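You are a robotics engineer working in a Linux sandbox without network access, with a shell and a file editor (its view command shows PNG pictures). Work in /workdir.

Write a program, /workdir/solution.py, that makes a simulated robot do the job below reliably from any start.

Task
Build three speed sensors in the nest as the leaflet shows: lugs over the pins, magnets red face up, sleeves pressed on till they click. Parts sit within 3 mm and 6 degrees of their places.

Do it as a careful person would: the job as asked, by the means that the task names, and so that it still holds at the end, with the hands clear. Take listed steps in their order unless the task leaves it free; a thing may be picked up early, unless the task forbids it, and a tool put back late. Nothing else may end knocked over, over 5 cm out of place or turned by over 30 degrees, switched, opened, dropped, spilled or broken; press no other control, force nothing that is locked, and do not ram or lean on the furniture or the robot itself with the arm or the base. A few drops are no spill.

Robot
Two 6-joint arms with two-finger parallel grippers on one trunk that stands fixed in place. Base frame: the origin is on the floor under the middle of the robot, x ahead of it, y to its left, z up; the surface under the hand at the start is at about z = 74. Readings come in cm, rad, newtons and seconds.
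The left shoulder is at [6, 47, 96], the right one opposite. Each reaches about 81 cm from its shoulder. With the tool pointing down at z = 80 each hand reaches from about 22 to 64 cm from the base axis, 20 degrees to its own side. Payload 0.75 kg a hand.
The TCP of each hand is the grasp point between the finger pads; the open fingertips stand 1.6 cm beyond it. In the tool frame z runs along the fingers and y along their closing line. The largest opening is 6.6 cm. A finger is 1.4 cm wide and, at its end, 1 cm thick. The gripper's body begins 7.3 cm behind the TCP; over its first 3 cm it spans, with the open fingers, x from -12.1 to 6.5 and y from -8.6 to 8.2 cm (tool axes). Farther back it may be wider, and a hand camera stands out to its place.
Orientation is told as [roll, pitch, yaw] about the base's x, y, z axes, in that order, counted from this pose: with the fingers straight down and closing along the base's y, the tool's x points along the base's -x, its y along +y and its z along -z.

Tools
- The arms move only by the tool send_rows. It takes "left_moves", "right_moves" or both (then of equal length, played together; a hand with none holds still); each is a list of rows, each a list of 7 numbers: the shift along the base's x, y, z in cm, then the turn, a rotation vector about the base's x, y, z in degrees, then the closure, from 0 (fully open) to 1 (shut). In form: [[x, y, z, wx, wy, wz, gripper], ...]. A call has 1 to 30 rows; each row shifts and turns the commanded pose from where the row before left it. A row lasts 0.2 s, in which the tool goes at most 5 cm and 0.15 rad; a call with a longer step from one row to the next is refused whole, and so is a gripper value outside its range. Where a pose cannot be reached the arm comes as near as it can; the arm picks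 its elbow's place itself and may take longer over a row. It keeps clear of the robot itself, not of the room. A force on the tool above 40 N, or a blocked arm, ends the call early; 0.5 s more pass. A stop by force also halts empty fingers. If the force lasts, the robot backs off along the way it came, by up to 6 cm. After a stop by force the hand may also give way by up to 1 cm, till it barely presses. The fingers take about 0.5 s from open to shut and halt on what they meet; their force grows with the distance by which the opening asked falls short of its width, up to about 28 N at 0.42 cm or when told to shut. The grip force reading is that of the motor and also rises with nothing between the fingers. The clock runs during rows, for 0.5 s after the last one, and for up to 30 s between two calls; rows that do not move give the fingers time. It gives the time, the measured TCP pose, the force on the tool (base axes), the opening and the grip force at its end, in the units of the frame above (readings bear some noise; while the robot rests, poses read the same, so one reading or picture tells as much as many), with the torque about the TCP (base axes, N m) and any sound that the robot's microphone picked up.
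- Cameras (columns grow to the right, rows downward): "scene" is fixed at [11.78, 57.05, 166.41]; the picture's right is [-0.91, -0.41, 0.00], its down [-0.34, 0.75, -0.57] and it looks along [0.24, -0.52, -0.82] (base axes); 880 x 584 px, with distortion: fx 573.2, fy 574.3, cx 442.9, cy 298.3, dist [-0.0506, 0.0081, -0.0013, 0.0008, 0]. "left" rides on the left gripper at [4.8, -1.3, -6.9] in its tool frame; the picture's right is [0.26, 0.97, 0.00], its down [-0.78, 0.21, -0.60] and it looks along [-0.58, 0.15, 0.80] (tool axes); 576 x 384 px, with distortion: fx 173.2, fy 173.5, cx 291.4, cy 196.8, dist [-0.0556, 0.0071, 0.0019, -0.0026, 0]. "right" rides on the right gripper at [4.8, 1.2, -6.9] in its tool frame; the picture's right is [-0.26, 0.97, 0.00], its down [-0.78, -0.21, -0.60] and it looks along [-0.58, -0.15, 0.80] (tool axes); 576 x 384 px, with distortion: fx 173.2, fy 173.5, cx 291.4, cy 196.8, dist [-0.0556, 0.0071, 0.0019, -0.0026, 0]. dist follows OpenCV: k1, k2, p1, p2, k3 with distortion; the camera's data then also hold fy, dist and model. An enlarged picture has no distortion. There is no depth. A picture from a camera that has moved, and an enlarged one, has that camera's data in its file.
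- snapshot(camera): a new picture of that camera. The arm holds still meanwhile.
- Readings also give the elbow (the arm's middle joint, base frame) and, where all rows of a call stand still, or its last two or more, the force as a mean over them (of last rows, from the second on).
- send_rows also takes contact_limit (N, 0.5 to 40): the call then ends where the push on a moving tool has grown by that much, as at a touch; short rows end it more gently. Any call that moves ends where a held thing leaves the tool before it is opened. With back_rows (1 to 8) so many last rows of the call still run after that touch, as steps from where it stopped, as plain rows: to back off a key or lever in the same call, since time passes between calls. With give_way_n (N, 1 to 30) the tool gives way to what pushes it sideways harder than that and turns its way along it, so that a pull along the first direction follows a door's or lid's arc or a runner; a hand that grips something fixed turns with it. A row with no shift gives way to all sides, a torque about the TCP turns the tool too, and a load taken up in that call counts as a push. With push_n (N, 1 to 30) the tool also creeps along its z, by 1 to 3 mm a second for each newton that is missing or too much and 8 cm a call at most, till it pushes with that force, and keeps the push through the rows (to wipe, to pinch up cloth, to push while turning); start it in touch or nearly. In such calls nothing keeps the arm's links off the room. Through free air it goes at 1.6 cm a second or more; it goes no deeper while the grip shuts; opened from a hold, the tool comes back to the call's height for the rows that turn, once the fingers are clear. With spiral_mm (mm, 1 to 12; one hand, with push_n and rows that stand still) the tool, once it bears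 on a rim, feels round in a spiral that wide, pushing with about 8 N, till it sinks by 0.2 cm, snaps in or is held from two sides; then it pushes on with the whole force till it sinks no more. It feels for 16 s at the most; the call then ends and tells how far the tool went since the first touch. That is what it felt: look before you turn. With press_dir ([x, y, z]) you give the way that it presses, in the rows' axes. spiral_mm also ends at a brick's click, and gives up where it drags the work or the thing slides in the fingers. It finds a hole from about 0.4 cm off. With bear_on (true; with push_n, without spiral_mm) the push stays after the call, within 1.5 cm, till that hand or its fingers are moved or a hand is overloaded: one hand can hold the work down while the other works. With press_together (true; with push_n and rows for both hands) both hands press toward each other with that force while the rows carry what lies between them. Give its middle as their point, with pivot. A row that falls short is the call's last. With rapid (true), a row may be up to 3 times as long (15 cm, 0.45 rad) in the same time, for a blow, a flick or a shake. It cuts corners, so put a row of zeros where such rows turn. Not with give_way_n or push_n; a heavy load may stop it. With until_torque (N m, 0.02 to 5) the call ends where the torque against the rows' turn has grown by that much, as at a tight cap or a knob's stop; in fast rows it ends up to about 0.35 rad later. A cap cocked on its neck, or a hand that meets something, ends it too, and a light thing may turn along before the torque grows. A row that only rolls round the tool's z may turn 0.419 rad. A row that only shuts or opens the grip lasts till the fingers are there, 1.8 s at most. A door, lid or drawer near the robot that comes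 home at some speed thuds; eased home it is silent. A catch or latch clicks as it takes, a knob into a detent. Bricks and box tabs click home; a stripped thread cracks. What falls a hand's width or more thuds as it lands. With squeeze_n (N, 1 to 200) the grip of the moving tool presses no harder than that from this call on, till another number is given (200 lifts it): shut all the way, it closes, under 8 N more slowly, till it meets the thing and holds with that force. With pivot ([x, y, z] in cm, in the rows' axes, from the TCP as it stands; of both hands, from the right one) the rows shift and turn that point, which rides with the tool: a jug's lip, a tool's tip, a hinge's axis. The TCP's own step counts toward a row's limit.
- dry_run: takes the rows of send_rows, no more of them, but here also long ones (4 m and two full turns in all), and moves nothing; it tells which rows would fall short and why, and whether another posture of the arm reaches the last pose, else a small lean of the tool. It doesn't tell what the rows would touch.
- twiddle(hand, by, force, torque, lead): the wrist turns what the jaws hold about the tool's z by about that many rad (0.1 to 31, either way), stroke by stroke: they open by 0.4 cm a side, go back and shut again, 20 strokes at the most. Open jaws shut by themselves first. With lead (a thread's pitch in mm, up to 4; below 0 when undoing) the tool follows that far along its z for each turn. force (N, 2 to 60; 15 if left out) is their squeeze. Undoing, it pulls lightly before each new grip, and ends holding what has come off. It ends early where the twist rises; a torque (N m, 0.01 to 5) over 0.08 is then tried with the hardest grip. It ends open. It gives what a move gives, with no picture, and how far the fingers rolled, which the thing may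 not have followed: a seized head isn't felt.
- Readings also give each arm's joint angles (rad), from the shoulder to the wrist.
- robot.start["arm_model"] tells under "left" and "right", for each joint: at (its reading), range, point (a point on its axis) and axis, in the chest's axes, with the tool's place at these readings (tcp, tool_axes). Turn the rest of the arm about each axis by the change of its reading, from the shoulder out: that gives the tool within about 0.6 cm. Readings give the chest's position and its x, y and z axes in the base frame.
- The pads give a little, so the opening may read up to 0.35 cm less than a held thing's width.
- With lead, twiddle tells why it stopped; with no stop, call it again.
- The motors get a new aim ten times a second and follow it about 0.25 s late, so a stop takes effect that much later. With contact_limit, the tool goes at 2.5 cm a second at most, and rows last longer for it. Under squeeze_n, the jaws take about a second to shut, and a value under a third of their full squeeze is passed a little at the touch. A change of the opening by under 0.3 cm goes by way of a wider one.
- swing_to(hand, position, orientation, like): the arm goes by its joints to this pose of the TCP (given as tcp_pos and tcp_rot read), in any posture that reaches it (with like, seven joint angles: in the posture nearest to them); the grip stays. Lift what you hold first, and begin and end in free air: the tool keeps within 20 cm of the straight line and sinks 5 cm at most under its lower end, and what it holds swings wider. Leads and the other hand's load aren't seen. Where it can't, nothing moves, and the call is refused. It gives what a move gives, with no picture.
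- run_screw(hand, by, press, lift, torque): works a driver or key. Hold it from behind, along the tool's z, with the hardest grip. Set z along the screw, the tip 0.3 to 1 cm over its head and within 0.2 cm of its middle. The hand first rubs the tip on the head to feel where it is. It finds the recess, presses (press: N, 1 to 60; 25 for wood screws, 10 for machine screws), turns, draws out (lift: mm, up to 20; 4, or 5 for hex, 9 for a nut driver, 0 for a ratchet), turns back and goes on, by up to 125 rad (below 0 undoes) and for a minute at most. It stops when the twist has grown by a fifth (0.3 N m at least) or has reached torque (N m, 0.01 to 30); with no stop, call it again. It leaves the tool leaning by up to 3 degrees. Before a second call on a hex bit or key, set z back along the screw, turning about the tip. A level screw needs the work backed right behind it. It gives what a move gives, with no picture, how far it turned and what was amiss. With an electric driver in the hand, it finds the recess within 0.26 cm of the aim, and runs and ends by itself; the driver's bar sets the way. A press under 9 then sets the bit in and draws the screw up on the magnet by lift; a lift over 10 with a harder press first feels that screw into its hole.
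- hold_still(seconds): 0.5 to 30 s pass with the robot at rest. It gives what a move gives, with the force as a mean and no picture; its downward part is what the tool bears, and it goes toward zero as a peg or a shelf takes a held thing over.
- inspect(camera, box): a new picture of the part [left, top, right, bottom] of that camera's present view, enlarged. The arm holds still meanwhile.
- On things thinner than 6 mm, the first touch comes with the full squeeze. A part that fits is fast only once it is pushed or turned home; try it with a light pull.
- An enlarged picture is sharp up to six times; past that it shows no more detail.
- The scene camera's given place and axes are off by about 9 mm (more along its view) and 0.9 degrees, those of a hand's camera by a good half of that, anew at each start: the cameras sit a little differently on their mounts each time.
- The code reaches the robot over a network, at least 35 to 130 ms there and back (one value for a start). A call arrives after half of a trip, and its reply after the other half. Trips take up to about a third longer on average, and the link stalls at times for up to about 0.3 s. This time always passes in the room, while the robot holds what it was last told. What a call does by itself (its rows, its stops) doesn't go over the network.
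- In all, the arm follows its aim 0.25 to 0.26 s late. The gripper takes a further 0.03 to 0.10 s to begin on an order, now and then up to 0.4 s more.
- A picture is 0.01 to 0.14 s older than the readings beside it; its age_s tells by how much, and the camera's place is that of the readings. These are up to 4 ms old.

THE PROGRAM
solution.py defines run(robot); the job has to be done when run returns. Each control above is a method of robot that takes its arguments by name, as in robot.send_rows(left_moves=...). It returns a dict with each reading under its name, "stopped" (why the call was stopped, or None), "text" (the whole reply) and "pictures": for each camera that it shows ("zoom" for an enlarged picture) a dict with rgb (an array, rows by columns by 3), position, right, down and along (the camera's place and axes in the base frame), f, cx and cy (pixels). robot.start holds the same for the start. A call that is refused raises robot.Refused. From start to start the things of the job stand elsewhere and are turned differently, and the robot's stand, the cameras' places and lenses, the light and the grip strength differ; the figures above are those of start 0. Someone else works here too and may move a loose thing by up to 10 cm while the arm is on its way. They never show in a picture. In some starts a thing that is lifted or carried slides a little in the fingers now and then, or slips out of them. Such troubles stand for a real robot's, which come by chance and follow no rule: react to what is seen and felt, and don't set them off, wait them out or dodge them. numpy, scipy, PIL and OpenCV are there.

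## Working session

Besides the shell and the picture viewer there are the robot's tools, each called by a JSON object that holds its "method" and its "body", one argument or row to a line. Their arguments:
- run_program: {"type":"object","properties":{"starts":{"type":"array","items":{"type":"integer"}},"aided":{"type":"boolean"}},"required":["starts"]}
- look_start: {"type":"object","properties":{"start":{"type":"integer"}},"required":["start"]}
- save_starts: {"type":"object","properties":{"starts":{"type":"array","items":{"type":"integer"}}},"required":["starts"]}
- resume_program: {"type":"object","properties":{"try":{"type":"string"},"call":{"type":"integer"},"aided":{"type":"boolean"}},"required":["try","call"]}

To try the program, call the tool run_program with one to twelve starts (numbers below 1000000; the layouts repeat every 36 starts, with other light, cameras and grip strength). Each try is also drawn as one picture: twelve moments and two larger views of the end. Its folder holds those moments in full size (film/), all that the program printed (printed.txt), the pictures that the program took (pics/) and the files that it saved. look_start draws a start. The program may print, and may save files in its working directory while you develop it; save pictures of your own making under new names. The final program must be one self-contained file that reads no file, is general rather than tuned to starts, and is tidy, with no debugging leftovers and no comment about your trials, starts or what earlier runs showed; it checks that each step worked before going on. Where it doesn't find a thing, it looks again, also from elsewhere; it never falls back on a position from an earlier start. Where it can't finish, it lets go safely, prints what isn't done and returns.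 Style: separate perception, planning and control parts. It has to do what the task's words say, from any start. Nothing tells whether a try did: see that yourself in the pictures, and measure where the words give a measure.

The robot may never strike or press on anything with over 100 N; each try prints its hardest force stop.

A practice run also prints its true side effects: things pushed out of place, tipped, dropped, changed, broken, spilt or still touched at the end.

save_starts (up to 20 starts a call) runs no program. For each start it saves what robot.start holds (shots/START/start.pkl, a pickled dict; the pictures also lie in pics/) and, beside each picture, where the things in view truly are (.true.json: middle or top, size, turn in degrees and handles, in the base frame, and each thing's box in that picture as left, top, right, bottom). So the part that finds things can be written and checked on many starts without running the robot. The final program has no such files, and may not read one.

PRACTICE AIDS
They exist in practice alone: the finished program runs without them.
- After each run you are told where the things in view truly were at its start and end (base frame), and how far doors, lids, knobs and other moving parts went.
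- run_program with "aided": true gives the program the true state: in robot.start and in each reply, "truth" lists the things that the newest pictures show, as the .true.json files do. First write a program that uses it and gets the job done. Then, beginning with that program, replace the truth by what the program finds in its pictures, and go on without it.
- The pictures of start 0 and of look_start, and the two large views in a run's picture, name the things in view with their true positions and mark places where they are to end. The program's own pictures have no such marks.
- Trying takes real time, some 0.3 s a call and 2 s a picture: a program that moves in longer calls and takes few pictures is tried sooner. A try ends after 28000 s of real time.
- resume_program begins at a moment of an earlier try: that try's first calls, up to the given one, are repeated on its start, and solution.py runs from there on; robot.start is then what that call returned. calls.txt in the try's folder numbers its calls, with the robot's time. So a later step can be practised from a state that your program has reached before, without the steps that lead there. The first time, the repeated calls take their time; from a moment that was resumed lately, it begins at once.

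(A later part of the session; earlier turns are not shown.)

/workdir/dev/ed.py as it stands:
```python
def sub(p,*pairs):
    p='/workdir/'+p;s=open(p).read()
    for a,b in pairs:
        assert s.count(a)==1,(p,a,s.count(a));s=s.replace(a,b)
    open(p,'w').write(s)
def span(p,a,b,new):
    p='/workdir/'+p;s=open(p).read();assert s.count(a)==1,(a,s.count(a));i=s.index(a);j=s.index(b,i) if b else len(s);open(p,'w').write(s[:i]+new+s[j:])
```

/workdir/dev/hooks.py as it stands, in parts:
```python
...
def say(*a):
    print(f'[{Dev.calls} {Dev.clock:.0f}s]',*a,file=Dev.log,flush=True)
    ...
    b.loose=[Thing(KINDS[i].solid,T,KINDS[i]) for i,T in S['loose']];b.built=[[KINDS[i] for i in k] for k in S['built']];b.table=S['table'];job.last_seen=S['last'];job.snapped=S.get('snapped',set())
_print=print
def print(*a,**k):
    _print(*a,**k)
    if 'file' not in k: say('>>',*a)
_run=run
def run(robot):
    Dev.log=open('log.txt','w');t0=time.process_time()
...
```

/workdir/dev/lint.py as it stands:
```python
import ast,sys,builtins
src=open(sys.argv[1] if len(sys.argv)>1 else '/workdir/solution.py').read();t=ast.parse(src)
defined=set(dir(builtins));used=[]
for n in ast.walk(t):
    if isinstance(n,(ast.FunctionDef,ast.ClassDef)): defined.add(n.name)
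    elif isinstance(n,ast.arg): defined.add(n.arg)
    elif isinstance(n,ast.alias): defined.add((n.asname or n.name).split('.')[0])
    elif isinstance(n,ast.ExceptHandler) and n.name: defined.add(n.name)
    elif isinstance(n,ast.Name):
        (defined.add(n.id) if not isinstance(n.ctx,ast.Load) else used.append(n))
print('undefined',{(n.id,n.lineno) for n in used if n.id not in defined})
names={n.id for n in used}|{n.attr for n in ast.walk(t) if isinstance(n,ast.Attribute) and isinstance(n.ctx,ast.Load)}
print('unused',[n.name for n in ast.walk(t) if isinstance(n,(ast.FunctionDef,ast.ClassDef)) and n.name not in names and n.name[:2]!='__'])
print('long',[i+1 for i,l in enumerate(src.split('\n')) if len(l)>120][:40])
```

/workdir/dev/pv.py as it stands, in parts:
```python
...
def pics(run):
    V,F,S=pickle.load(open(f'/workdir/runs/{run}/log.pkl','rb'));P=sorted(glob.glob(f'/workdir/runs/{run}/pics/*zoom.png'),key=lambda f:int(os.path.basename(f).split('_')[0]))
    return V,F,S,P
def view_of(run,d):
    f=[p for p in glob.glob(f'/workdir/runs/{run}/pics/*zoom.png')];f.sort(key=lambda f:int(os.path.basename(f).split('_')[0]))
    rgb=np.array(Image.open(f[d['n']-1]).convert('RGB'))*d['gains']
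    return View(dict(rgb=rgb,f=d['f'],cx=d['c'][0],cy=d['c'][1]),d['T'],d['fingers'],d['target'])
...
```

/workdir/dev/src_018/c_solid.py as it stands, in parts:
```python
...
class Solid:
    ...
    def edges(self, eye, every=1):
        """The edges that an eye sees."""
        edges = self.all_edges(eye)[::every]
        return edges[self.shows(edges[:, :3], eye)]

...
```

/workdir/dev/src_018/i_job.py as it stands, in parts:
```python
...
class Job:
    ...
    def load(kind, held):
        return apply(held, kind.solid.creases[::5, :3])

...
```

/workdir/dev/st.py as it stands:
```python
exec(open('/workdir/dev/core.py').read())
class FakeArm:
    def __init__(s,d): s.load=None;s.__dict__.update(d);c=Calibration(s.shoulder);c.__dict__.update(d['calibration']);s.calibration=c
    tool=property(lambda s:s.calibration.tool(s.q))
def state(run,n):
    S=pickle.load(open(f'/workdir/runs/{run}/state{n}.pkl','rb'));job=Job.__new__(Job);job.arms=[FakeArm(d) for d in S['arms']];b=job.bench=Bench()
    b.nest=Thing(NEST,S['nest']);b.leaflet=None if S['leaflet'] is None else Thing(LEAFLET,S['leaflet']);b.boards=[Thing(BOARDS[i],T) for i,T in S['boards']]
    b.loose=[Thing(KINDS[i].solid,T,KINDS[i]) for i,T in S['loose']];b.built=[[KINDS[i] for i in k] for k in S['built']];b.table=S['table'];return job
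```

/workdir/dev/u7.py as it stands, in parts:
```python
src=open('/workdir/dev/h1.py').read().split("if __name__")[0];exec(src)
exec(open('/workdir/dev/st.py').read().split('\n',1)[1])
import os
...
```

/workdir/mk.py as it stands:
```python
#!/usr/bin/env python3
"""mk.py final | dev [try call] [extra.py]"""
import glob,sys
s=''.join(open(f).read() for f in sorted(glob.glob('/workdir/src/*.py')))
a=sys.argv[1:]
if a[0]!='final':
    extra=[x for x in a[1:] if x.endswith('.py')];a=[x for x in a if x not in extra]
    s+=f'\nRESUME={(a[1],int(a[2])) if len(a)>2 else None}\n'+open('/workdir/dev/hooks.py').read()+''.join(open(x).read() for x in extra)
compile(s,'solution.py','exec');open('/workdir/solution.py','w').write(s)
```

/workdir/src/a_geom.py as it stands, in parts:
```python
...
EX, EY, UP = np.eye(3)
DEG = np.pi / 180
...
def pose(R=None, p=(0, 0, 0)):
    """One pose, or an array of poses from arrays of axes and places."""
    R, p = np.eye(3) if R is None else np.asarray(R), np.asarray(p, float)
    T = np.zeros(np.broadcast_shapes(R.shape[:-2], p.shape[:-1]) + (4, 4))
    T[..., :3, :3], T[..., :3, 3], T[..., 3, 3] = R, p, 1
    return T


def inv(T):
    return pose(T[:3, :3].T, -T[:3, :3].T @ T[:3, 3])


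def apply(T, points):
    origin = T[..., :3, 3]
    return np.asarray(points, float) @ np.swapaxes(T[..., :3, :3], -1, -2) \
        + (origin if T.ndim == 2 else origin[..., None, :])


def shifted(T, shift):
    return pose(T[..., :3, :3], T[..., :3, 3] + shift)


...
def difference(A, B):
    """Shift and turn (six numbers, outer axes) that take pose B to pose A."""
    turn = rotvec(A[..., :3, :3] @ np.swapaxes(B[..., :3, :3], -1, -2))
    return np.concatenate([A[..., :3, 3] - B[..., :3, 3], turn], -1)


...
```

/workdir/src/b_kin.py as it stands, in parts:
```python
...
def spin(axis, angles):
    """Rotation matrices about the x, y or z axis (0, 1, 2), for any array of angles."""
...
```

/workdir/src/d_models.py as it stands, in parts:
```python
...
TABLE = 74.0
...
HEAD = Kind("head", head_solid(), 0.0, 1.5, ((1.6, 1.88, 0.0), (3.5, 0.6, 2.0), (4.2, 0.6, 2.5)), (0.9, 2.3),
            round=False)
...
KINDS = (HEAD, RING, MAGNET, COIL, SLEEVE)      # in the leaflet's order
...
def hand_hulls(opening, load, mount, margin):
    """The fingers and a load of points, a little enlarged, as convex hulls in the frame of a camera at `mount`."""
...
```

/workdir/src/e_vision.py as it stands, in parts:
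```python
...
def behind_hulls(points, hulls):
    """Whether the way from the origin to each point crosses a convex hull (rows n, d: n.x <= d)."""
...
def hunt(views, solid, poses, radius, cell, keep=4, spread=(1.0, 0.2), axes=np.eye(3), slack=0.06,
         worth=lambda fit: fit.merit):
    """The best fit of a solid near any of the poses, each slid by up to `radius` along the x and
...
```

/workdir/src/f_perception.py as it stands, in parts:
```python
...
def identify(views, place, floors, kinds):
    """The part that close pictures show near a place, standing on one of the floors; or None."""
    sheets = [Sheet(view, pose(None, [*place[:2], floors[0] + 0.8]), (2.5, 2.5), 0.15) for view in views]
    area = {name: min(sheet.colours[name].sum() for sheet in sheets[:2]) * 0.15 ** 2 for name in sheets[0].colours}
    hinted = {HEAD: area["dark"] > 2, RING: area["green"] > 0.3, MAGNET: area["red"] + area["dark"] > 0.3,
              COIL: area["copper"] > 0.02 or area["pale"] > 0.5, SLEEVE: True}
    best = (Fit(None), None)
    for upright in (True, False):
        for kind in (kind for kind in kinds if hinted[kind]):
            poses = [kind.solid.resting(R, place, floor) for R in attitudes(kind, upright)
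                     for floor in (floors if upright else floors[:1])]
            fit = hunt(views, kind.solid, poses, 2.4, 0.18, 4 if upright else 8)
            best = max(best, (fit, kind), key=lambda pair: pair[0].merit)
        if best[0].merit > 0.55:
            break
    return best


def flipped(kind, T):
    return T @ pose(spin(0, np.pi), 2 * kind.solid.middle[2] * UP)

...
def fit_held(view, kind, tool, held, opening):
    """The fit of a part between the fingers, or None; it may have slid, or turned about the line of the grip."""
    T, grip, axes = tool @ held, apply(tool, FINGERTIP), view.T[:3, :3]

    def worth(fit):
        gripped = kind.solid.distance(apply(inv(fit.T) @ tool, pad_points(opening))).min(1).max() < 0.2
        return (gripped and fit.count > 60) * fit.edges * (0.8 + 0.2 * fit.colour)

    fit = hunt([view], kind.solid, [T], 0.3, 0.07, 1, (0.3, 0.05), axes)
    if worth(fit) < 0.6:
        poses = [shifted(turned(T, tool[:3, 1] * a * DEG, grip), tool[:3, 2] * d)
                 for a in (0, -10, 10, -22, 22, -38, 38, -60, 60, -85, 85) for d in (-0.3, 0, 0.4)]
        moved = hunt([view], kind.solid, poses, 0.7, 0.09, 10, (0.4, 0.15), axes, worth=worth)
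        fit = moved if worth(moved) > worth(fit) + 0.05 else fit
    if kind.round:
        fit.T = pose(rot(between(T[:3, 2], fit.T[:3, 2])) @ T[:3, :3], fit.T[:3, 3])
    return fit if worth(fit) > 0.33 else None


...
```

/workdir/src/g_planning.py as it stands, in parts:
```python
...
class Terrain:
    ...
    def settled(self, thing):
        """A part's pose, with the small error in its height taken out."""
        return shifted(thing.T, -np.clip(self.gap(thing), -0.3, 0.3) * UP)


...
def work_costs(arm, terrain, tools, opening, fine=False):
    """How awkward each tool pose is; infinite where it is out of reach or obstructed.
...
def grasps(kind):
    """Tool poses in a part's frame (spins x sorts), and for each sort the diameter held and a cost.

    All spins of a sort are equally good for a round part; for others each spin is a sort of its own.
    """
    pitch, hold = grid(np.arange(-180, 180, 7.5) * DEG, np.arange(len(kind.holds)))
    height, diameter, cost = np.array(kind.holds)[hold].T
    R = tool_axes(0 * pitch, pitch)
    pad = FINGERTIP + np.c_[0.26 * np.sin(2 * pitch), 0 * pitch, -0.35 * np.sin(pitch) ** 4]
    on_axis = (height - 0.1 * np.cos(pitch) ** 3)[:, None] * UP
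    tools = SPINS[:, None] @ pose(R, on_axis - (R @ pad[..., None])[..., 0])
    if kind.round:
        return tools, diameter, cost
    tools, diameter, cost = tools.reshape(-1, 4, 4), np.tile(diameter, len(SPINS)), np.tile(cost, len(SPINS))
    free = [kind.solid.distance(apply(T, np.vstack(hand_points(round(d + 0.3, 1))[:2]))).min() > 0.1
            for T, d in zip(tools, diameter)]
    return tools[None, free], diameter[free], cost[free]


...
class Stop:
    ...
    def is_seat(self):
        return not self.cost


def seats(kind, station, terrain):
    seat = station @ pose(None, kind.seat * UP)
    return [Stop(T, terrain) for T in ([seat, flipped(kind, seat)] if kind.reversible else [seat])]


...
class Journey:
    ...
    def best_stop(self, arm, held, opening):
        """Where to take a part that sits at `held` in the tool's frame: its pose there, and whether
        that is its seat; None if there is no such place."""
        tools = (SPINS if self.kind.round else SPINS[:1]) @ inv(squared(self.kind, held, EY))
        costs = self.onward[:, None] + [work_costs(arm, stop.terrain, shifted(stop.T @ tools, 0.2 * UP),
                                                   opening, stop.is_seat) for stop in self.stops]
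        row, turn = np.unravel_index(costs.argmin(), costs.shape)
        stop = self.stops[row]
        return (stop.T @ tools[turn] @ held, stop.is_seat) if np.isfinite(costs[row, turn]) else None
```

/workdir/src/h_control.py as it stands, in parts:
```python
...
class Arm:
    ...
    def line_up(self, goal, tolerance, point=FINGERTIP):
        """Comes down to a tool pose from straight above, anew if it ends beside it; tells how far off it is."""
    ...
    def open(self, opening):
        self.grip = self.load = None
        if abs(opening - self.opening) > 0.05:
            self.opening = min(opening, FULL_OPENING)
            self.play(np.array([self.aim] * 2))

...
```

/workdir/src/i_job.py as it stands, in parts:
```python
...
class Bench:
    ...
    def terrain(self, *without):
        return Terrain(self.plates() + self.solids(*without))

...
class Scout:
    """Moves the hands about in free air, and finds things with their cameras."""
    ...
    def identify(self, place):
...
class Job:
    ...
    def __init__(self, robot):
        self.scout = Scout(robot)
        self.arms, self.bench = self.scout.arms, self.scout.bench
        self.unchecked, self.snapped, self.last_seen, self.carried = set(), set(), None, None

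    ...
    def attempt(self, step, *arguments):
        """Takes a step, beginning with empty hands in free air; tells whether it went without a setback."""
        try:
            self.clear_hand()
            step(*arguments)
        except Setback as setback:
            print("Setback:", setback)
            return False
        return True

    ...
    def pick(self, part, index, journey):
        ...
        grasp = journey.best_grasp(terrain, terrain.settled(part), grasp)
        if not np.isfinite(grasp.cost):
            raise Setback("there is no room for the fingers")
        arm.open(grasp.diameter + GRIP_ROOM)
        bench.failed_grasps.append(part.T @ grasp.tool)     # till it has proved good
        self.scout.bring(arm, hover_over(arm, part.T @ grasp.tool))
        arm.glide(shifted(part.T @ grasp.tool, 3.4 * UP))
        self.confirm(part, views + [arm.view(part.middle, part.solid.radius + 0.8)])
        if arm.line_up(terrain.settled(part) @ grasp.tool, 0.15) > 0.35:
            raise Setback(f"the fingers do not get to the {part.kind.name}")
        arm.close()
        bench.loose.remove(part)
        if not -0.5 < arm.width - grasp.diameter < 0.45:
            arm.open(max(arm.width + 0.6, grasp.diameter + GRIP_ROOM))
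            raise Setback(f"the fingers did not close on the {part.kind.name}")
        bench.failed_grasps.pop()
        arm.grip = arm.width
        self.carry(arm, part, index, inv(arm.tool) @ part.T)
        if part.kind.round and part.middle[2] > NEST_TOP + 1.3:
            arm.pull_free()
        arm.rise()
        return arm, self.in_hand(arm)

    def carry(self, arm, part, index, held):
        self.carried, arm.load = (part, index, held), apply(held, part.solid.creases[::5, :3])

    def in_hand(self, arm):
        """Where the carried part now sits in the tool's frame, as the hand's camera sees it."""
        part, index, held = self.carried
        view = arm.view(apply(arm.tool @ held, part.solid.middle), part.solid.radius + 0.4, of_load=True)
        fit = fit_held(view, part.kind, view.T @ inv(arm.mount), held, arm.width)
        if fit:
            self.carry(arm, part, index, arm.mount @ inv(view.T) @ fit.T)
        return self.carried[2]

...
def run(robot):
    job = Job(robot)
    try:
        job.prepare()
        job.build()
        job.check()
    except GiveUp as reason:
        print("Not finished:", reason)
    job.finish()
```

```bash
cd /workdir && export OMP_NUM_THREADS=1 && cat > dev/v1.py <<'E'
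exec(open('/workdir/dev/st.py').read())
job=state('030_start48',232)
tools,dia,cost=grasps(HEAD);tools=tools[0]
t=time.time()
out=[]
for arm in job.arms:
    print(arm.mount[:3,3])
    c=[]
    for T,d in zip(tools,dia):
        cam=T@arm.mount
        e=HEAD.solid.edges(cam[:3,3])
        c.append((~behind_hulls(apply(inv(cam),e[:,:3]),hand_hulls(d-0.13,None,arm.mount,0.05))).sum())
    out.append(c)
print(time.time()-t,len(tools))
out=np.array(out)
pitch=np.degrees(np.arctan2(np.hypot(tools[:,0,2],tools[:,1,2])*np.sign(tools[:,2,0]*-1),-tools[:,2,2])).round(1)
for cc in (0,2.0,2.5):
    print('hold',cc)
    for p in np.unique(pitch[cost==cc]):
        m=(cost==cc)&(pitch==p)
        print(p,m.sum(),out[:,m].min(),int(np.median(out[:,m])),out[:,m].max(),end=' | ')
    print()
E
python3 dev/v1.py
```

```text
[ 5.162 -1.102 -6.918]
[ 4.813  0.997 -6.794]
25.297972679138184 2008
hold 0
-75.0 20 101 123 147 | -67.5 24 99 131 158 | -60.0 24 100 128 159 | -52.5 24 102 136 162 | -45.0 24 104 139 163 | -37.5 24 101 144 166 | -30.0 24 95 135 159 | -22.5 24 127 154 180 | -15.0 24 129 167 177 | -7.5 24 131 167 193 | 0.0 24 135 169 192 | 7.5 24 148 172 191 | 15.0 24 154 180 194 | 22.5 24 163 189 200 | 30.0 24 159 194 206 | 37.5 24 161 201 209 | 45.0 24 164 207 214 | 52.5 24 168 213 223 | 60.0 24 168 213 223 | 67.5 24 145 184 206 | 75.0 24 158 201 213 | 82.5 18 161 206 218 | 
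hold 2.0
-105.0 22 45 54 72 | -97.5 24 45 53 76 | -90.0 24 45 50 78 | -82.5 24 42 47 80 | -75.0 24 40 45 76 | -67.5 24 35 40 72 | -60.0 24 32 40 73 | -52.5 24 29 45 83 | -45.0 24 33 55 100 | -37.5 24 57 86 115 | -30.0 24 71 109 150 | -22.5 24 105 128 158 | -15.0 24 116 151 160 | -7.5 24 122 161 182 | 0.0 24 129 169 188 | 7.5 24 137 180 196 | 15.0 24 155 193 202 | 22.5 24 170 199 213 | 30.0 24 179 202 215 | 37.5 24 172 203 214 | 45.0 24 167 205 215 | 52.5 24 167 207 215 | 60.0 24 169 210 218 | 67.5 24 169 211 222 | 75.0 24 157 200 211 | 82.5 24 149 194 220 | 90.0 24 147 192 204 | 97.5 24 151 192 201 | 105.0 24 144 186 196 | 112.5 20 130 175 189 | 
hold 2.5
-112.5 17 46 55 62 | -105.0 24 45 54 77 | -97.5 24 45 50 80 | -90.0 24 43 51 82 | -82.5 24 43 49 83 | -75.0 24 39 46 80 | -67.5 24 36 42 76 | -60.0 24 34 40 77 | -52.5 24 35 45 82 | -45.0 24 39 59 108 | -37.5 24 52 80 109 | -30.0 24 61 102 139 | -22.5 24 101 127 156 | -15.0 24 115 154 164 | -7.5 24 127 165 188 | 0.0 24 138 179 198 | 7.5 24 146 189 206 | 15.0 24 172 203 214 | 22.5 24 189 206 219 | 30.0 24 189 209 223 | 37.5 24 183 212 224 | 45.0 24 175 212 223 | 52.5 24 177 216 224 | 60.0 24 176 216 224 | 67.5 24 177 218 227 | 75.0 24 172 217 229 | 82.5 24 141 177 215 | 90.0 24 158 202 211 | 97.5 24 157 200 211 | 105.0 24 150 193 206 | 112.5 24 139 182 194 | 120.0 24 123 167 183 | 127.5 15 137 163 178 | 
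```

```bash
cd /workdir && export OMP_NUM_THREADS=1 && cat > /tmp/e.py <<'E'
exec(open('/workdir/dev/ed.py').read())
sub('src/g_planning.py',
('''    height, diameter, cost = np.array(kind.holds)[hold].T
''','''    height, diameter, cost = np.array(kind.holds)[hold].T
    cost = cost + 8 * ((diameter < 1) & (pitch < -26 * DEG))    # the fingers would hide the part from the camera
'''),
('''        costs = self.onward[:, None] + [work_costs(arm, stop.terrain, shifted(stop.T @ tools, 0.2 * UP),
                                                   opening, stop.is_seat) for stop in self.stops]
''','''        costs = self.onward[:, None] + [work_costs(arm, stop.terrain, shifted(stop.T @ tools, stop.play * UP),
                                                   opening, stop.is_seat) for stop in self.stops]
'''),
('''        return not self.cost
''','''        return not self.cost

    @property
    def play(self):
        """How far above this pose a part may be let go."""
        return 0.2 if self.is_seat else 0.35
'''))
sub('src/f_perception.py',
('fit.count > 60) *','fit.count > 88) *'),
('''        moved = hunt([view], kind.solid, poses, 0.7''','''        poses += [shifted(T, -drop * UP) for drop in np.arange(1, 3.1, 0.4)]
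        moved = hunt([view], kind.solid, poses, 0.7'''),
('''        if best[0].merit > 0.55:
            break
    return best
''','''        if best[0].merit > 0.55:
            break
    if best[1] is HEAD:     # it looks much the same when turned over about its flange
        fit = hunt(views, HEAD.solid, [best[0].T @ pose(spin(0, np.pi), 0.9 * UP)], 0.5, 0.18, 1)
        best = max(best, (fit, HEAD), key=lambda pair: pair[0].merit)
    return best
'''))
sub('src/i_job.py',
('''        if arm.line_up(terrain.settled(part) @ grasp.tool, 0.15) > 0.35:''','''        T = terrain.settled(part)
        if arm.line_up(T @ grasp.tool, 0.15) > 0.35:'''),
('''        arm.grip = arm.width
        self.carry(arm, part, index, inv(arm.tool) @ part.T)''','''        self.carry(arm, part, index, inv(arm.tool) @ T)'''),
('''        self.carried, arm.load = (part, index, held), apply(held, part.solid.creases[::5, :3])
''','''        self.carried = part, index, held
        arm.grip, arm.load = arm.width, apply(held, part.solid.creases[::5, :3])
'''),
('''        view = arm.view(apply(arm.tool @ held, part.solid.middle), part.solid.radius + 0.4, of_load=True)
''','''        margin = 0.4 if abs(arm.width - arm.grip) < 0.4 else 2.5
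        view = arm.view(apply(arm.tool @ held, part.solid.middle), part.solid.radius + margin, of_load=True)
'''))
E
python3 /tmp/e.py
cat > dev/v2.py <<'E'
exec(open('/workdir/dev/pv.py').read().split("if __name__")[0])
import os
run='030_start48';V,F,S,P=pics(run)
for c in (246,248):
    d=min(V,key=lambda d:abs(d['call']-c));v=view_of(run,d);f=[f for f in F if f['views'][-1]==d['n']][0]
    tool=v.T@inv(d['mount']);fit=fit_held(v,HEAD,tool,inv(tool)@f['T0'],d['width'])
    print(c,d['width'],fit and (fit.edges,fit.colour,fit.count,difference(fit.T,f['T0'])))
vs=[view_of(run,d) for d in V if d['by']=='look' and 190<=d['call']<=196];print(len(vs))
fit,k=identify(vs[-3:],vs[-1].target,[TABLE],[HEAD]);print(fit.edges,fit.colour,fit.T[:3,2])
# counts of all in-hand fits so far
for k in KINDS:
    n=[]
    for r in sorted(glob.glob('/workdir/runs/02[6-9]*')+glob.glob('/workdir/runs/030*')):
        if os.path.exists(r+'/log.pkl'):
            n+=[f['count'] for f in pickle.load(open(r+'/log.pkl','rb'))[1] if f['tag']=='held' and f['solid']==k.name and f['count']]
    print(k.name,len(n),np.percentile(n,[0,1,3,10,50]),sum(np.array(n)<=88))
E
python3 dev/v2.py
```

```text
246 0.51 (0.5467625899280576, 0.875, 139, array([-0.082,  0.14 , -2.569,  0.048,  0.043, -0.069]))
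248 0.51 (0.49640287769784175, 0.8696536421775818, 139, array([-0.12 ,  0.083, -2.672,  0.02 ,  0.059, -0.071]))
4
0.8165413533834587 0.7263672351837158 [-0.881 -0.225 -0.417]
head 291 [ 22.   23.8  33.7 120.  179. ] 26
ring 175 [156.   156.74 158.22 162.   171.  ] 0
magnet 197 [105.   106.92 108.88 113.   127.  ] 0
coil 147 [129.   130.46 131.   133.   151.  ] 0
sleeve 248 [142.   148.94 152.   157.   171.  ] 0
```

```bash
cd /workdir && ./mk.py dev && python3 dev/lint.py
```

```text
undefined set()
unused []
long [2195, 2212, 2213, 2215, 2217, 2220, 2227, 2231, 2236, 2241, 2243, 2249, 2250, 2251, 2263, 2265, 2266, 2277]
```

{"method": "run_program", "body": {
  "starts": [119,111,81,76,86,79]
}}

```text
start 119: the program ran to its end; ended at 1836 s after 1044 calls; force stops 0; side effects: none; picture: runs/031_start119/film.png
truly, at the start (base frame, cm): sensor head middle [51.0, 6.1, 75.2], turned 46.0 degrees; seal ring middle [55.9, -8.0, 74.4], turned 71.0 degrees; ring magnet middle [28.9, 13.7, 74.4], turned 37.0 degrees; copper coil middle [35.7, -14.6, 74.8], turned 62.0 degrees; sensor head middle [38.5, 39.9, 78.0], turned 1.0 degrees; seal ring middle [26.1, -33.2, 74.4], turned 165.0 degrees; ring magnet middle [45.5, 41.0, 75.2], turned -115.0 degrees; copper coil middle [28.8, -4.5, 74.8], turned -164.0 degrees; sensor head middle [29.4, -9.7, 74.9], turned -137.0 degrees; seal ring middle [55.0, -2.0, 74.4], turned 40.0 degrees; ring magnet middle [54.2, 16.9, 74.4], turned -46.0 degrees; copper coil middle [35.9, -23.4, 75.6], turned -17.0 degrees; sensor sleeve middle [54.2, -34.6, 75.8], turned -21.0 degrees; sensor sleeve middle [49.2, -2.8, 75.8], turned -99.0 degrees; sensor sleeve middle [26.8, -22.2, 75.2], turned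 -87.0 degrees; head kit board middle [45.8, 32.2, 75.2], turned -90.0 degrees
truly, at the end (base frame, cm): sensor head middle [40.4, 2.0, 78.1], turned -90.0 degrees; seal ring middle [41.3, 2.0, 77.7], turned 86.0 degrees; ring magnet middle [41.3, 1.9, 79.1], turned 53.0 degrees; copper coil middle [41.2, 1.9, 80.3], turned 108.0 degrees; sensor head middle [40.5, 9.5, 78.2], turned -90.0 degrees; seal ring middle [41.3, -5.5, 77.7], turned -105.0 degrees; copper coil middle [41.3, 9.5, 80.3], turned -134.0 degrees; sensor head middle [40.4, -5.5, 78.2], turned -91.0 degrees; seal ring middle [41.3, 9.5, 77.7], turned 120.0 degrees; ring magnet middle [41.2, -5.5, 79.1], turned -86.0 degrees; copper coil middle [41.3, -5.5, 80.3], turned -2.0 degrees; sensor sleeve middle [41.3, -5.5, 79.9], turned 8.0 degrees; sensor sleeve middle [41.3, 2.0, 79.9], turned -100.0 degrees; sensor sleeve middle [41.3, 9.5, 79.9], turned 165.0 degrees; coil kit board middle [39.3, -27.4, 74.6], turned -89.0 degrees; head kit board middle [45.8, 32.2, 75.2], turned -90.0 degrees
Setback: a head is not where it was seen
Setback: a head is not where it was seen
Sensor 1 is built.
Sensor 2 is built.
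Sensor 3 is built.

start 111: the program ran to its end; ended at 1349 s after 844 calls; force stops 0; side effects: none; picture: runs/031_start111/film.png
truly, at the start (base frame, cm): sensor head middle [34.0, 25.7, 77.2], turned -4.0 degrees; seal ring middle [56.2, -9.0, 74.4], turned 133.0 degrees; copper coil middle [56.2, 8.2, 74.8], turned -74.0 degrees; sensor head middle [61.3, 7.0, 77.2], turned -24.0 degrees; seal ring middle [34.3, -10.5, 74.4], turned -65.0 degrees; ring magnet middle [53.1, 38.4, 74.4], turned -13.0 degrees; copper coil middle [58.0, -34.7, 74.8], turned -123.0 degrees; sensor head middle [34.2, 11.3, 77.2], turned 171.0 degrees; seal ring middle [43.8, -15.7, 75.0], turned -39.0 degrees; ring magnet middle [40.3, 36.9, 74.4], turned 173.0 degrees; copper coil middle [64.4, -36.7, 74.8], turned -113.0 degrees; sensor sleeve middle [55.0, -27.9, 75.8], turned 166.0 degrees; sensor sleeve middle [30.0, -23.0, 75.2], turned -87.0 degrees; sensor sleeve middle [45.0, -44.7, 75.8], turned -25.0 degrees; head kit board middle [44.5, 24.5, 75.2], turned -90.0 degrees; coil kit board middle [42.1, -29.6, 74.6], turned -87.0 degrees
truly, at the end (base frame, cm): sensor head middle [45.5, 4.5, 78.2], turned -90.0 degrees; seal ring middle [46.3, -10.5, 77.7], turned 132.0 degrees; sensor head middle [45.5, -3.0, 78.1], turned -89.0 degrees; seal ring middle [46.3, 4.5, 77.7], turned -54.0 degrees; ring magnet middle [46.3, 4.4, 79.1], turned -46.0 degrees; sensor head middle [45.4, -10.5, 78.1], turned -90.0 degrees; seal ring middle [46.3, -3.0, 77.7], turned -83.0 degrees; ring magnet middle [46.3, -10.4, 79.1], turned -82.0 degrees; sensor sleeve middle [46.3, -3.0, 79.9], turned -163.0 degrees; sensor sleeve middle [46.3, 4.5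, 79.9], turned 89.0 degrees; sensor sleeve middle [46.3, -10.5, 79.9], turned 20.0 degrees; coil kit board middle [42.1, -29.6, 74.6], turned -87.0 degrees; head kit board middle [44.5, 24.5, 75.2], turned -90.0 degrees
Setback: a coil is not where it was seen
Sensor 1 is built.
Sensor 2 is built.
Sensor 3 is built.

start 81: the program ran to its end; ended at 2236 s after 1165 calls; force stops 0; side effects: none; picture: runs/031_start81/film.png
truly, at the start (base frame, cm): sensor head middle [51.8, 12.9, 77.2], turned 87.0 degrees; seal ring middle [38.6, -48.5, 74.4], turned 148.0 degrees; ring magnet middle [46.9, 41.2, 74.4], turned 12.0 degrees; copper coil middle [36.7, -31.4, 75.6], turned -177.0 degrees; sensor head middle [36.2, 40.1, 77.2], turned 82.0 degrees; seal ring middle [31.5, -20.9, 74.4], turned -92.0 degrees; ring magnet middle [32.9, 11.0, 74.4], turned 23.0 degrees; copper coil middle [44.4, -47.0, 74.8], turned 165.0 degrees; sensor head middle [46.1, 14.4, 74.9], turned -119.0 degrees; seal ring middle [34.0, -14.3, 74.4], turned 7.0 degrees; ring magnet middle [50.7, 20.5, 75.2], turned 45.0 degrees; copper coil middle [56.8, -32.2, 74.8], turned -129.0 degrees; sensor sleeve middle [59.2, -2.6, 75.8], turned -15.0 degrees; sensor sleeve middle [68.0, -21.8, 75.8], turned -65.0 degrees; sensor sleeve middle [55.2, -16.6, 75.8], turned 80.0 degrees; coil kit board middle [44.5, -30.5, 74.6], turned -90.0 degrees
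truly, at the end (base frame, cm): sensor head middle [45.5, 4.5, 78.2], turned -91.0 degrees; seal ring middle [46.3, -10.6, 77.7], turned -168.0 degrees; ring magnet middle [46.4, -3.0, 79.1], turned 67.0 degrees; copper coil middle [46.3, -10.5, 80.3], turned -154.0 degrees; sensor head middle [45.5, -3.0, 78.2], turned -90.0 degrees; seal ring middle [46.3, 4.4, 77.7], turned 27.0 degrees; ring magnet middle [46.3, -10.5, 79.1], turned 9.0 degrees; copper coil middle [46.3, 4.5, 80.3], turned -41.0 degrees; sensor head middle [45.5, -10.5, 78.2], turned -90.0 degrees; seal ring middle [46.4, -3.0, 77.7], turned -38.0 degrees; ring magnet middle [46.3, 4.5, 79.1], turned 16.0 degrees; copper coil middle [46.3, -3.0, 80.3], turned -103.0 degrees; sensor sleeve middle [46.3, 4.5, 79.9], turned 0.0 degrees; sensor sleeve middle [46.4, -3.0, 79.9], turned -34.0 degrees; sensor sleeve middle [46.3, -10.5, 79.9], turned 94.0 degrees; coil kit board middle [44.5, -30.5, 74.6], turned -90.0 degrees
Sensor 1 is built.
Sensor 2 is built.
Sensor 3 is built.

start 76: the program ran to its end; ended at 1352 s after 865 calls; force stops 0; side effects: none; picture: runs/031_start76/film.png
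truly, at the start (base frame, cm): sensor head middle [48.5, 34.0, 77.2], turned 166.0 degrees; seal ring middle [36.1, -27.7, 75.2], turned 50.0 degrees; ring magnet middle [40.4, 6.7, 74.4], turned -53.0 degrees; copper coil middle [54.2, -18.8, 74.8], turned 103.0 degrees; sensor head middle [34.8, 2.7, 74.9], turned -164.0 degrees; seal ring middle [45.1, -27.1, 75.2], turned -16.0 degrees; ring magnet middle [32.1, -10.0, 74.4], turned -11.0 degrees; copper coil middle [59.1, -22.6, 74.8], turned -79.0 degrees; sensor head middle [30.8, 12.0, 77.2], turned 177.0 degrees; seal ring middle [57.2, -35.8, 74.4], turned -66.0 degrees; ring magnet middle [33.8, 28.8, 74.4], turned 153.0 degrees; copper coil middle [40.3, -51.6, 74.8], turned 98.0 degrees; sensor sleeve middle [34.1, -20.3, 75.8], turned 106.0 degrees; sensor sleeve middle [61.2, -41.8, 75.8], turned -25.0 degrees; sensor sleeve middle [47.4, -48.7, 75.8], turned -31.0 degrees; coil kit board middle [44.5, -35.5, 74.6], turned -90.0 degrees
truly, at the end (base frame, cm): sensor head middle [45.4, -0.5, 78.2], turned -90.0 degrees; seal ring middle [46.3, -15.5, 77.7], turned 80.0 degrees; ring magnet middle [46.3, -0.5, 79.1], turned -24.0 degrees; sensor head middle [45.4, -8.0, 78.1], turned -90.0 degrees; seal ring middle [46.2, -8.0, 77.7], turned 0.0 degrees; ring magnet middle [46.3, -15.5, 79.1], turned -24.0 degrees; sensor head middle [45.5, -15.5, 78.1], turned -90.0 degrees; seal ring middle [46.3, -0.6, 77.7], turned -7.0 degrees; ring magnet middle [46.2, -7.9, 79.1], turned 33.0 degrees; copper coil middle [46.3, -15.5, 80.3], turned 76.0 degrees; sensor sleeve middle [46.3, -8.0, 79.9], turned 106.0 degrees; sensor sleeve middle [46.3, -0.5, 79.9], turned 20.0 degrees; sensor sleeve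 middle [46.3, -15.5, 79.9], turned 14.0 degrees; coil kit board middle [44.5, -35.5, 74.6], turned -90.0 degrees; head kit board middle [44.5, 19.5, 75.2], turned -90.0 degrees
Setback: a head is not where it was seen
Setback: a coil is not where it was seen
Sensor 1 is built.
Sensor 2 is built.
Sensor 3 is built.

start 86: the program ran to its end; ended at 1438 s after 891 calls; force stops 0; side effects: none; picture: runs/031_start86/film.png
truly, at the start (base frame, cm): sensor head middle [62.4, 29.4, 77.2], turned -117.0 degrees; seal ring middle [45.3, -54.0, 74.4], turned -53.0 degrees; ring magnet middle [35.6, -4.4, 74.4], turned -175.0 degrees; copper coil middle [54.7, -23.9, 74.8], turned -112.0 degrees; sensor head middle [34.3, 27.6, 77.2], turned -97.0 degrees; seal ring middle [32.4, -39.8, 74.4], turned -123.0 degrees; ring magnet middle [56.0, 0.9, 74.4], turned 137.0 degrees; copper coil middle [62.5, -29.8, 74.8], turned 97.0 degrees; sensor head middle [41.3, 5.3, 75.4], turned 176.0 degrees; seal ring middle [70.7, -37.7, 74.4], turned 76.0 degrees; ring magnet middle [54.7, -2.9, 74.4], turned -90.0 degrees; copper coil middle [55.3, -15.7, 74.8], turned 172.0 degrees; sensor sleeve middle [35.3, -16.2, 75.8], turned 21.0 degrees; sensor sleeve middle [60.0, -14.3, 75.8], turned 173.0 degrees; sensor sleeve middle [39.4, -27.5, 75.2], turned 179.0 degrees; coil kit board middle [44.9, -39.3, 74.6], turned -91.0 degrees
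truly, at the end (base frame, cm): sensor head middle [45.5, -5.5, 78.2], turned -91.0 degrees; seal ring middle [46.2, -20.5, 77.7], turned -7.0 degrees; ring magnet middle [46.2, -13.0, 79.1], turned -174.0 degrees; sensor head middle [45.4, -20.5, 78.2], turned -90.0 degrees; seal ring middle [46.2, -13.1, 77.7], turned -90.0 degrees; ring magnet middle [46.4, -5.5, 79.1], turned 123.0 degrees; sensor head middle [45.4, -13.0, 78.1], turned -90.0 degrees; seal ring middle [46.3, -5.5, 77.7], turned 76.0 degrees; ring magnet middle [46.2, -20.5, 79.1], turned -89.0 degrees; sensor sleeve middle [46.3, -20.5, 79.9], turned 7.0 degrees; sensor sleeve middle [46.3, -5.5, 79.9], turned -172.0 degrees; sensor sleeve middle [46.3, -13.0, 79.9], turned 76.0 degrees; coil kit board middle [44.9, -39.3, 74.6], turned -91.0 degrees; feed bar middle [38.5, 79.0, 74.6], turned -90.0 degrees; head kit board middle [44.5, 14.5, 75.2], turned -90.0 degrees
Sensor 1 is built.
Sensor 2 is built.
Sensor 3 is built.

start 79: the program ran to its end; ended at 1325 s after 845 calls; force stops 0; side effects: none; picture: runs/031_start79/film.png
truly, at the start (base frame, cm): sensor head middle [51.7, 36.4, 77.2], turned 45.0 degrees; seal ring middle [32.1, 3.0, 74.4], turned -42.0 degrees; ring magnet middle [55.2, 12.3, 74.4], turned -15.0 degrees; copper coil middle [53.9, 6.3, 74.8], turned 98.0 degrees; sensor head middle [42.8, 26.3, 78.0], turned 60.0 degrees; seal ring middle [36.5, -3.0, 74.4], turned -29.0 degrees; ring magnet middle [56.4, 2.5, 74.4], turned -35.0 degrees; copper coil middle [34.0, -15.5, 74.8], turned 88.0 degrees; sensor head middle [33.4, 26.6, 77.2], turned -32.0 degrees; seal ring middle [35.3, -30.7, 75.1], turned 145.0 degrees; ring magnet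 middle [36.4, 38.1, 74.4], turned 90.0 degrees; copper coil middle [30.0, -37.4, 74.8], turned 25.0 degrees; sensor sleeve middle [60.2, -25.0, 75.8], turned 9.0 degrees; sensor sleeve middle [34.5, -9.6, 75.8], turned -127.0 degrees; sensor sleeve middle [50.2, -43.5, 75.8], turned 73.0 degrees; coil kit board middle [44.5, -30.5, 74.6], turned -90.0 degrees
truly, at the end (base frame, cm): sensor head middle [45.5, -3.0, 78.2], turned -91.0 degrees; seal ring middle [46.3, -3.0, 77.7], turned -58.0 degrees; ring magnet middle [46.3, 4.6, 79.1], turned -28.0 degrees; copper coil middle [46.3, 4.6, 80.3], turned 101.0 degrees; sensor head middle [45.4, -10.5, 78.2], turned -90.0 degrees; seal ring middle [46.3, -10.6, 77.7], turned -14.0 degrees; ring magnet middle [46.2, -10.6, 79.1], turned 68.0 degrees; copper coil middle [46.2, -10.6, 80.3], turned 88.0 degrees; sensor head middle [45.5, 4.6, 78.2], turned -90.0 degrees; seal ring middle [46.3, 4.5, 77.7], turned 85.0 degrees; ring magnet middle [46.4, -3.0, 79.1], turned -162.0 degrees; sensor sleeve middle [46.3, -3.0, 79.9], turned 39.0 degrees; sensor sleeve middle [46.3, 4.6, 79.9], turned -111.0 degrees; sensor sleeve middle [46.3, -10.5, 79.9], turned 119.0 degrees; coil kit board middle [44.5, -30.5, 74.6], turned -90.0 degrees; head kit board middle [44.5, 24.5, 75.2], turned -90.0 degrees
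Setback: a ring is not where it was seen
Sensor 1 is built.
Sensor 2 is built.
Sensor 3 is built.
```

```bash
cd /workdir && for r in 119 111 76 79; do echo == $r; grep -B4 -A3 ">> Setback" runs/031_start$r/log.txt | grep -v "recheck\|STATE\|grasp" | sed 's/  */ /g' | cut -c1-150; done
```

```text
== 119
[288 751s] MOVE head [31.01 32.09 75.03] tilt 106.6 yaw -158 to 0 stops 289
[290 764s] #39 confirm head e0.42 c0.65 n222 moved [0.01 0.33 0.01] [-5.29 0.79 2.02]
[290 764s] >> Setback: a head is not where it was seen
[299 776s] #40 identify head e0.82 c0.61 n474 [31.03 32.44 75.37] tilt 89.9 yaw -162
[299 776s] MOVE head [34.13 24.91 75.01] tilt 106.8 yaw -23 to 0 stops 289
--
[397 956s] MOVE head [30.14 0.86 77.25] tilt 0.5 yaw 151 to 0 stops 1
[400 967s] #56 confirm head e0.36 c0.77 n211 moved [ 0.67 -0.72 -0.04] [0.35 0.56 0.49]
[400 967s] >> Setback: a head is not where it was seen
[408 979s] #57 identify head e0.71 c0.94 n429 [31.55 0.03 76.85] tilt 28.3 yaw 150
[408 979s] MOVE head [31.55 0.03 76.85] tilt 28.3 yaw 150 to 0 stops 1
== 111
[607 1011s] #95 confirm coil e0.75 c0.88 n197 moved [-0.04 -0.03 -0.02] [-0.04 -0.02 -0. ]
[611 1018s] #96 confirm coil e0.38 c0.43 n391 moved [ 0. -0.01 0.01] [-0.05 -0.06 0. ]
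[611 1018s] >> Setback: a coil is not where it was seen
[621 1033s] #97 identify coil e0.79 c0.92 n389 [58.36 0.42 74.85] tilt 0.2 yaw 0
[621 1033s] MOVE coil [58.36 0.42 74.85] tilt 0.0 yaw -0 to 2 stops 170
== 76
[289 558s] MOVE head [40.97 34.06 74.86] tilt 106.5 yaw -98 to 1 stops 289
[291 570s] #34 confirm head e0.40 c0.66 n248 moved [-0.48 0.17 0.11] [-2.42 -4.61 1.88]
[291 570s] >> Setback: a head is not where it was seen
[300 585s] #35 identify head e0.87 c0.65 n446 [40.65 34.17 75.24] tilt 90.0 yaw -101
[300 585s] MOVE head [40.65 34.17 75.24] tilt 90.0 yaw -101 to 1 stops 289
--
[608 1027s] #94 confirm coil e0.80 c0.61 n213 moved [ 0.02 -0.04 0.01] [-0.15 -0.07 0. ]
[612 1032s] #95 confirm coil e0.40 c0.31 n424 moved [-0. 0. 0.01] [-0.15 -0.08 -0. ]
[612 1032s] >> Setback: a coil is not where it was seen
[622 1045s] #96 identify coil e0.77 c0.81 n406 [ 32.88 -47.02 74.86] tilt 0.2 yaw 0
[622 1045s] MOVE coil [ 54.61 -18.93 74.85] tilt 0.0 yaw 0 to 1 stops 2
== 79
[420 734s] #56 confirm ring e0.85 c1.00 n195 moved [-0.03 -0.05 0.04] [ 0.02 -0.07 0.48]
[424 739s] #58 confirm ring e0.45 c0.50 n388 moved [-0.02 -0.02 0.02] [-0. 0.04 -0.04]
[424 739s] >> Setback: a ring is not where it was seen
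[434 756s] #59 identify ring e0.89 c1.00 n377 [ 33.06 -25.48 74.39] tilt 0.3 yaw 0
[434 756s] MOVE ring [ 33.06 -25.48 74.39] tilt 0.0 yaw 0 to 2 stops 2
```

View /workdir/runs/031_start111/film.png

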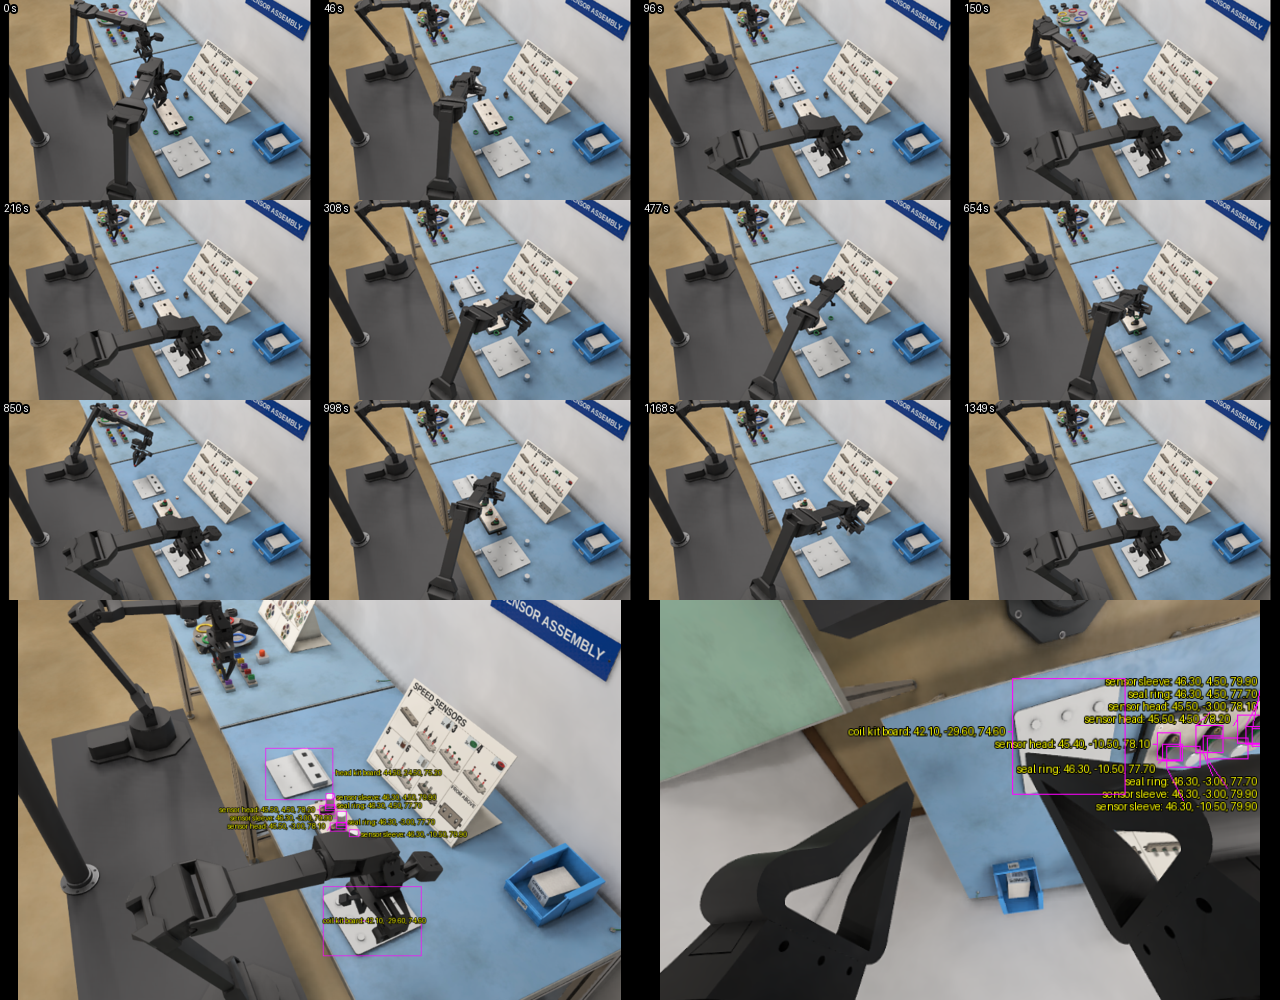

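```bash
cd /workdir && cat src/a_geom.py; cat dev/lint.py
```

```text
import contextlib
import copy
import functools
import itertools
from dataclasses import dataclass

import cv2
import numpy as np
from scipy.optimize import least_squares
from scipy.spatial import ConvexHull
from scipy.spatial.transform import Rotation

# ======================================================================================
# GEOMETRY: poses are 4 x 4 matrices, lengths cm, angles rad
# ======================================================================================

EX, EY, UP = np.eye(3)
DEG = np.pi / 180


def unit(v):
    v = np.asarray(v, float)
    return v / (np.linalg.norm(v, axis=-1, keepdims=True) + 1e-12)


def norm(v):
    return float(np.linalg.norm(v))


def rot(vector):
    return cv2.Rodrigues(np.asarray(vector, float))[0]


def rotvec(R):
    return Rotation.from_matrix(R).as_rotvec()


def pose(R=None, p=(0, 0, 0)):
    """One pose, or an array of poses from arrays of axes and places."""
    R, p = np.eye(3) if R is None else np.asarray(R), np.asarray(p, float)
    T = np.zeros(np.broadcast_shapes(R.shape[:-2], p.shape[:-1]) + (4, 4))
    T[..., :3, :3], T[..., :3, 3], T[..., 3, 3] = R, p, 1
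    return T


def inv(T):
    return pose(T[:3, :3].T, -T[:3, :3].T @ T[:3, 3])


def apply(T, points):
    origin = T[..., :3, 3]
    return np.asarray(points, float) @ np.swapaxes(T[..., :3, :3], -1, -2) \
        + (origin if T.ndim == 2 else origin[..., None, :])


def shifted(T, shift):
    return pose(T[..., :3, :3], T[..., :3, 3] + shift)


def turned(T, vector, about):
    R = rot(vector)
    return pose(R @ T[:3, :3], about + R @ (T[:3, 3] - about))


def between(a, b):
    """Rotation vector of the shortest turn that takes direction a to direction b."""
    axis = np.cross(unit(a), unit(b))
    if norm(axis) < 1e-9:
        axis = np.cross(a, EX if abs(unit(a)[0]) < 0.9 else EY) * 1e-9
    return axis / norm(axis) * np.arctan2(norm(axis), unit(a) @ unit(b))


def angle(a, b):
    return float(np.arccos(np.clip(unit(a) @ unit(b), -1, 1)))


def heading(v):
    return float(np.arctan2(v[1], v[0]))


def direction(azimuth):
    return np.array([np.cos(azimuth), np.sin(azimuth), 0.0])


def difference(A, B):
    """Shift and turn (six numbers, outer axes) that take pose B to pose A."""
    turn = rotvec(A[..., :3, :3] @ np.swapaxes(B[..., :3, :3], -1, -2))
    return np.concatenate([A[..., :3, 3] - B[..., :3, 3], turn], -1)


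def nudged(T, step):
    return pose(rot(step[3:]) @ T[:3, :3], T[:3, 3] + step[:3])


def levelled(T, height):
    """A pose set upright at a given height."""
    return pose(spin(2, heading(T[:3, 0])), [*T[:2, 3], height])


def disc(radius):
    return cv2.getStructuringElement(cv2.MORPH_ELLIPSE, (2 * radius + 1,) * 2)


def grid(*axes):
    """Every combination of the values, as one flat array for each axis."""
    return [a.ravel() for a in np.meshgrid(*axes, indexing="ij")]
import ast,sys,builtins
src=open(sys.argv[1] if len(sys.argv)>1 else '/workdir/solution.py').read();t=ast.parse(src)
defined=set(dir(builtins));used=[]
for n in ast.walk(t):
    if isinstance(n,(ast.FunctionDef,ast.ClassDef)): defined.add(n.name)
    elif isinstance(n,ast.arg): defined.add(n.arg)
    elif isinstance(n,ast.alias): defined.add((n.asname or n.name).split('.')[0])
    elif isinstance(n,ast.ExceptHandler) and n.name: defined.add(n.name)
    elif isinstance(n,ast.Name):
        (defined.add(n.id) if not isinstance(n.ctx,ast.Load) else used.append(n))
print('undefined',{(n.id,n.lineno) for n in used if n.id not in defined})
names={n.id for n in used}|{n.attr for n in ast.walk(t) if isinstance(n,ast.Attribute) and isinstance(n.ctx,ast.Load)}
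print('unused',[n.name for n in ast.walk(t) if isinstance(n,(ast.FunctionDef,ast.ClassDef)) and n.name not in names and n.name[:2]!='__'])
print('long',[i+1 for i,l in enumerate(src.split('\n')) if len(l)>120][:40])
```

```bash
cd /workdir && cat > /tmp/e.py <<'E'
exec(open('/workdir/dev/ed.py').read())
sub('src/a_geom.py',
('''import contextlib
''','''"""Builds three speed sensors in the nest: heads, seal rings, magnets, coils and sleeves, in that order.

The hand cameras find everything by fitting shape models to enlarged pictures. Each part is
gripped, measured in the fingers, lowered into its seat and looked at there before the next one
is taken. A part that cannot be seated from where it lies is first set down in a better pose.

Sections: geometry, kinematics, shapes, models, perception, planning, control and the job.
"""
import contextlib
'''))
sub('src/i_job.py',
('''        self.scout = Scout(robot)
''','''        self.scout, self.setbacks = Scout(robot), (Setback, robot.Refused)
'''),
('''        except Setback as setback:
''','''        except self.setbacks as setback:
'''),
('''    except GiveUp as reason:
        print("Not finished:", reason)
''','''    except Exception as reason:     # whatever it is, the hands are still emptied and taken clear
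        print("Not finished:", reason)
'''))
sub('dev/hooks.py',
('''_print=print
''','''_print=print
def _tb(r,*a):
    pass
'''),
('''    if 'file' not in k: say('>>',*a)
''','''    if 'file' not in k: say('>>',*a)
    if a and a[0]=='Not finished:': say(traceback.format_exc())
'''))
E
python3 /tmp/e.py && ./mk.py final && python3 dev/lint.py && cp solution.py dev/final_a.py && ./mk.py dev
```

```text
undefined set()
unused []
long []
```

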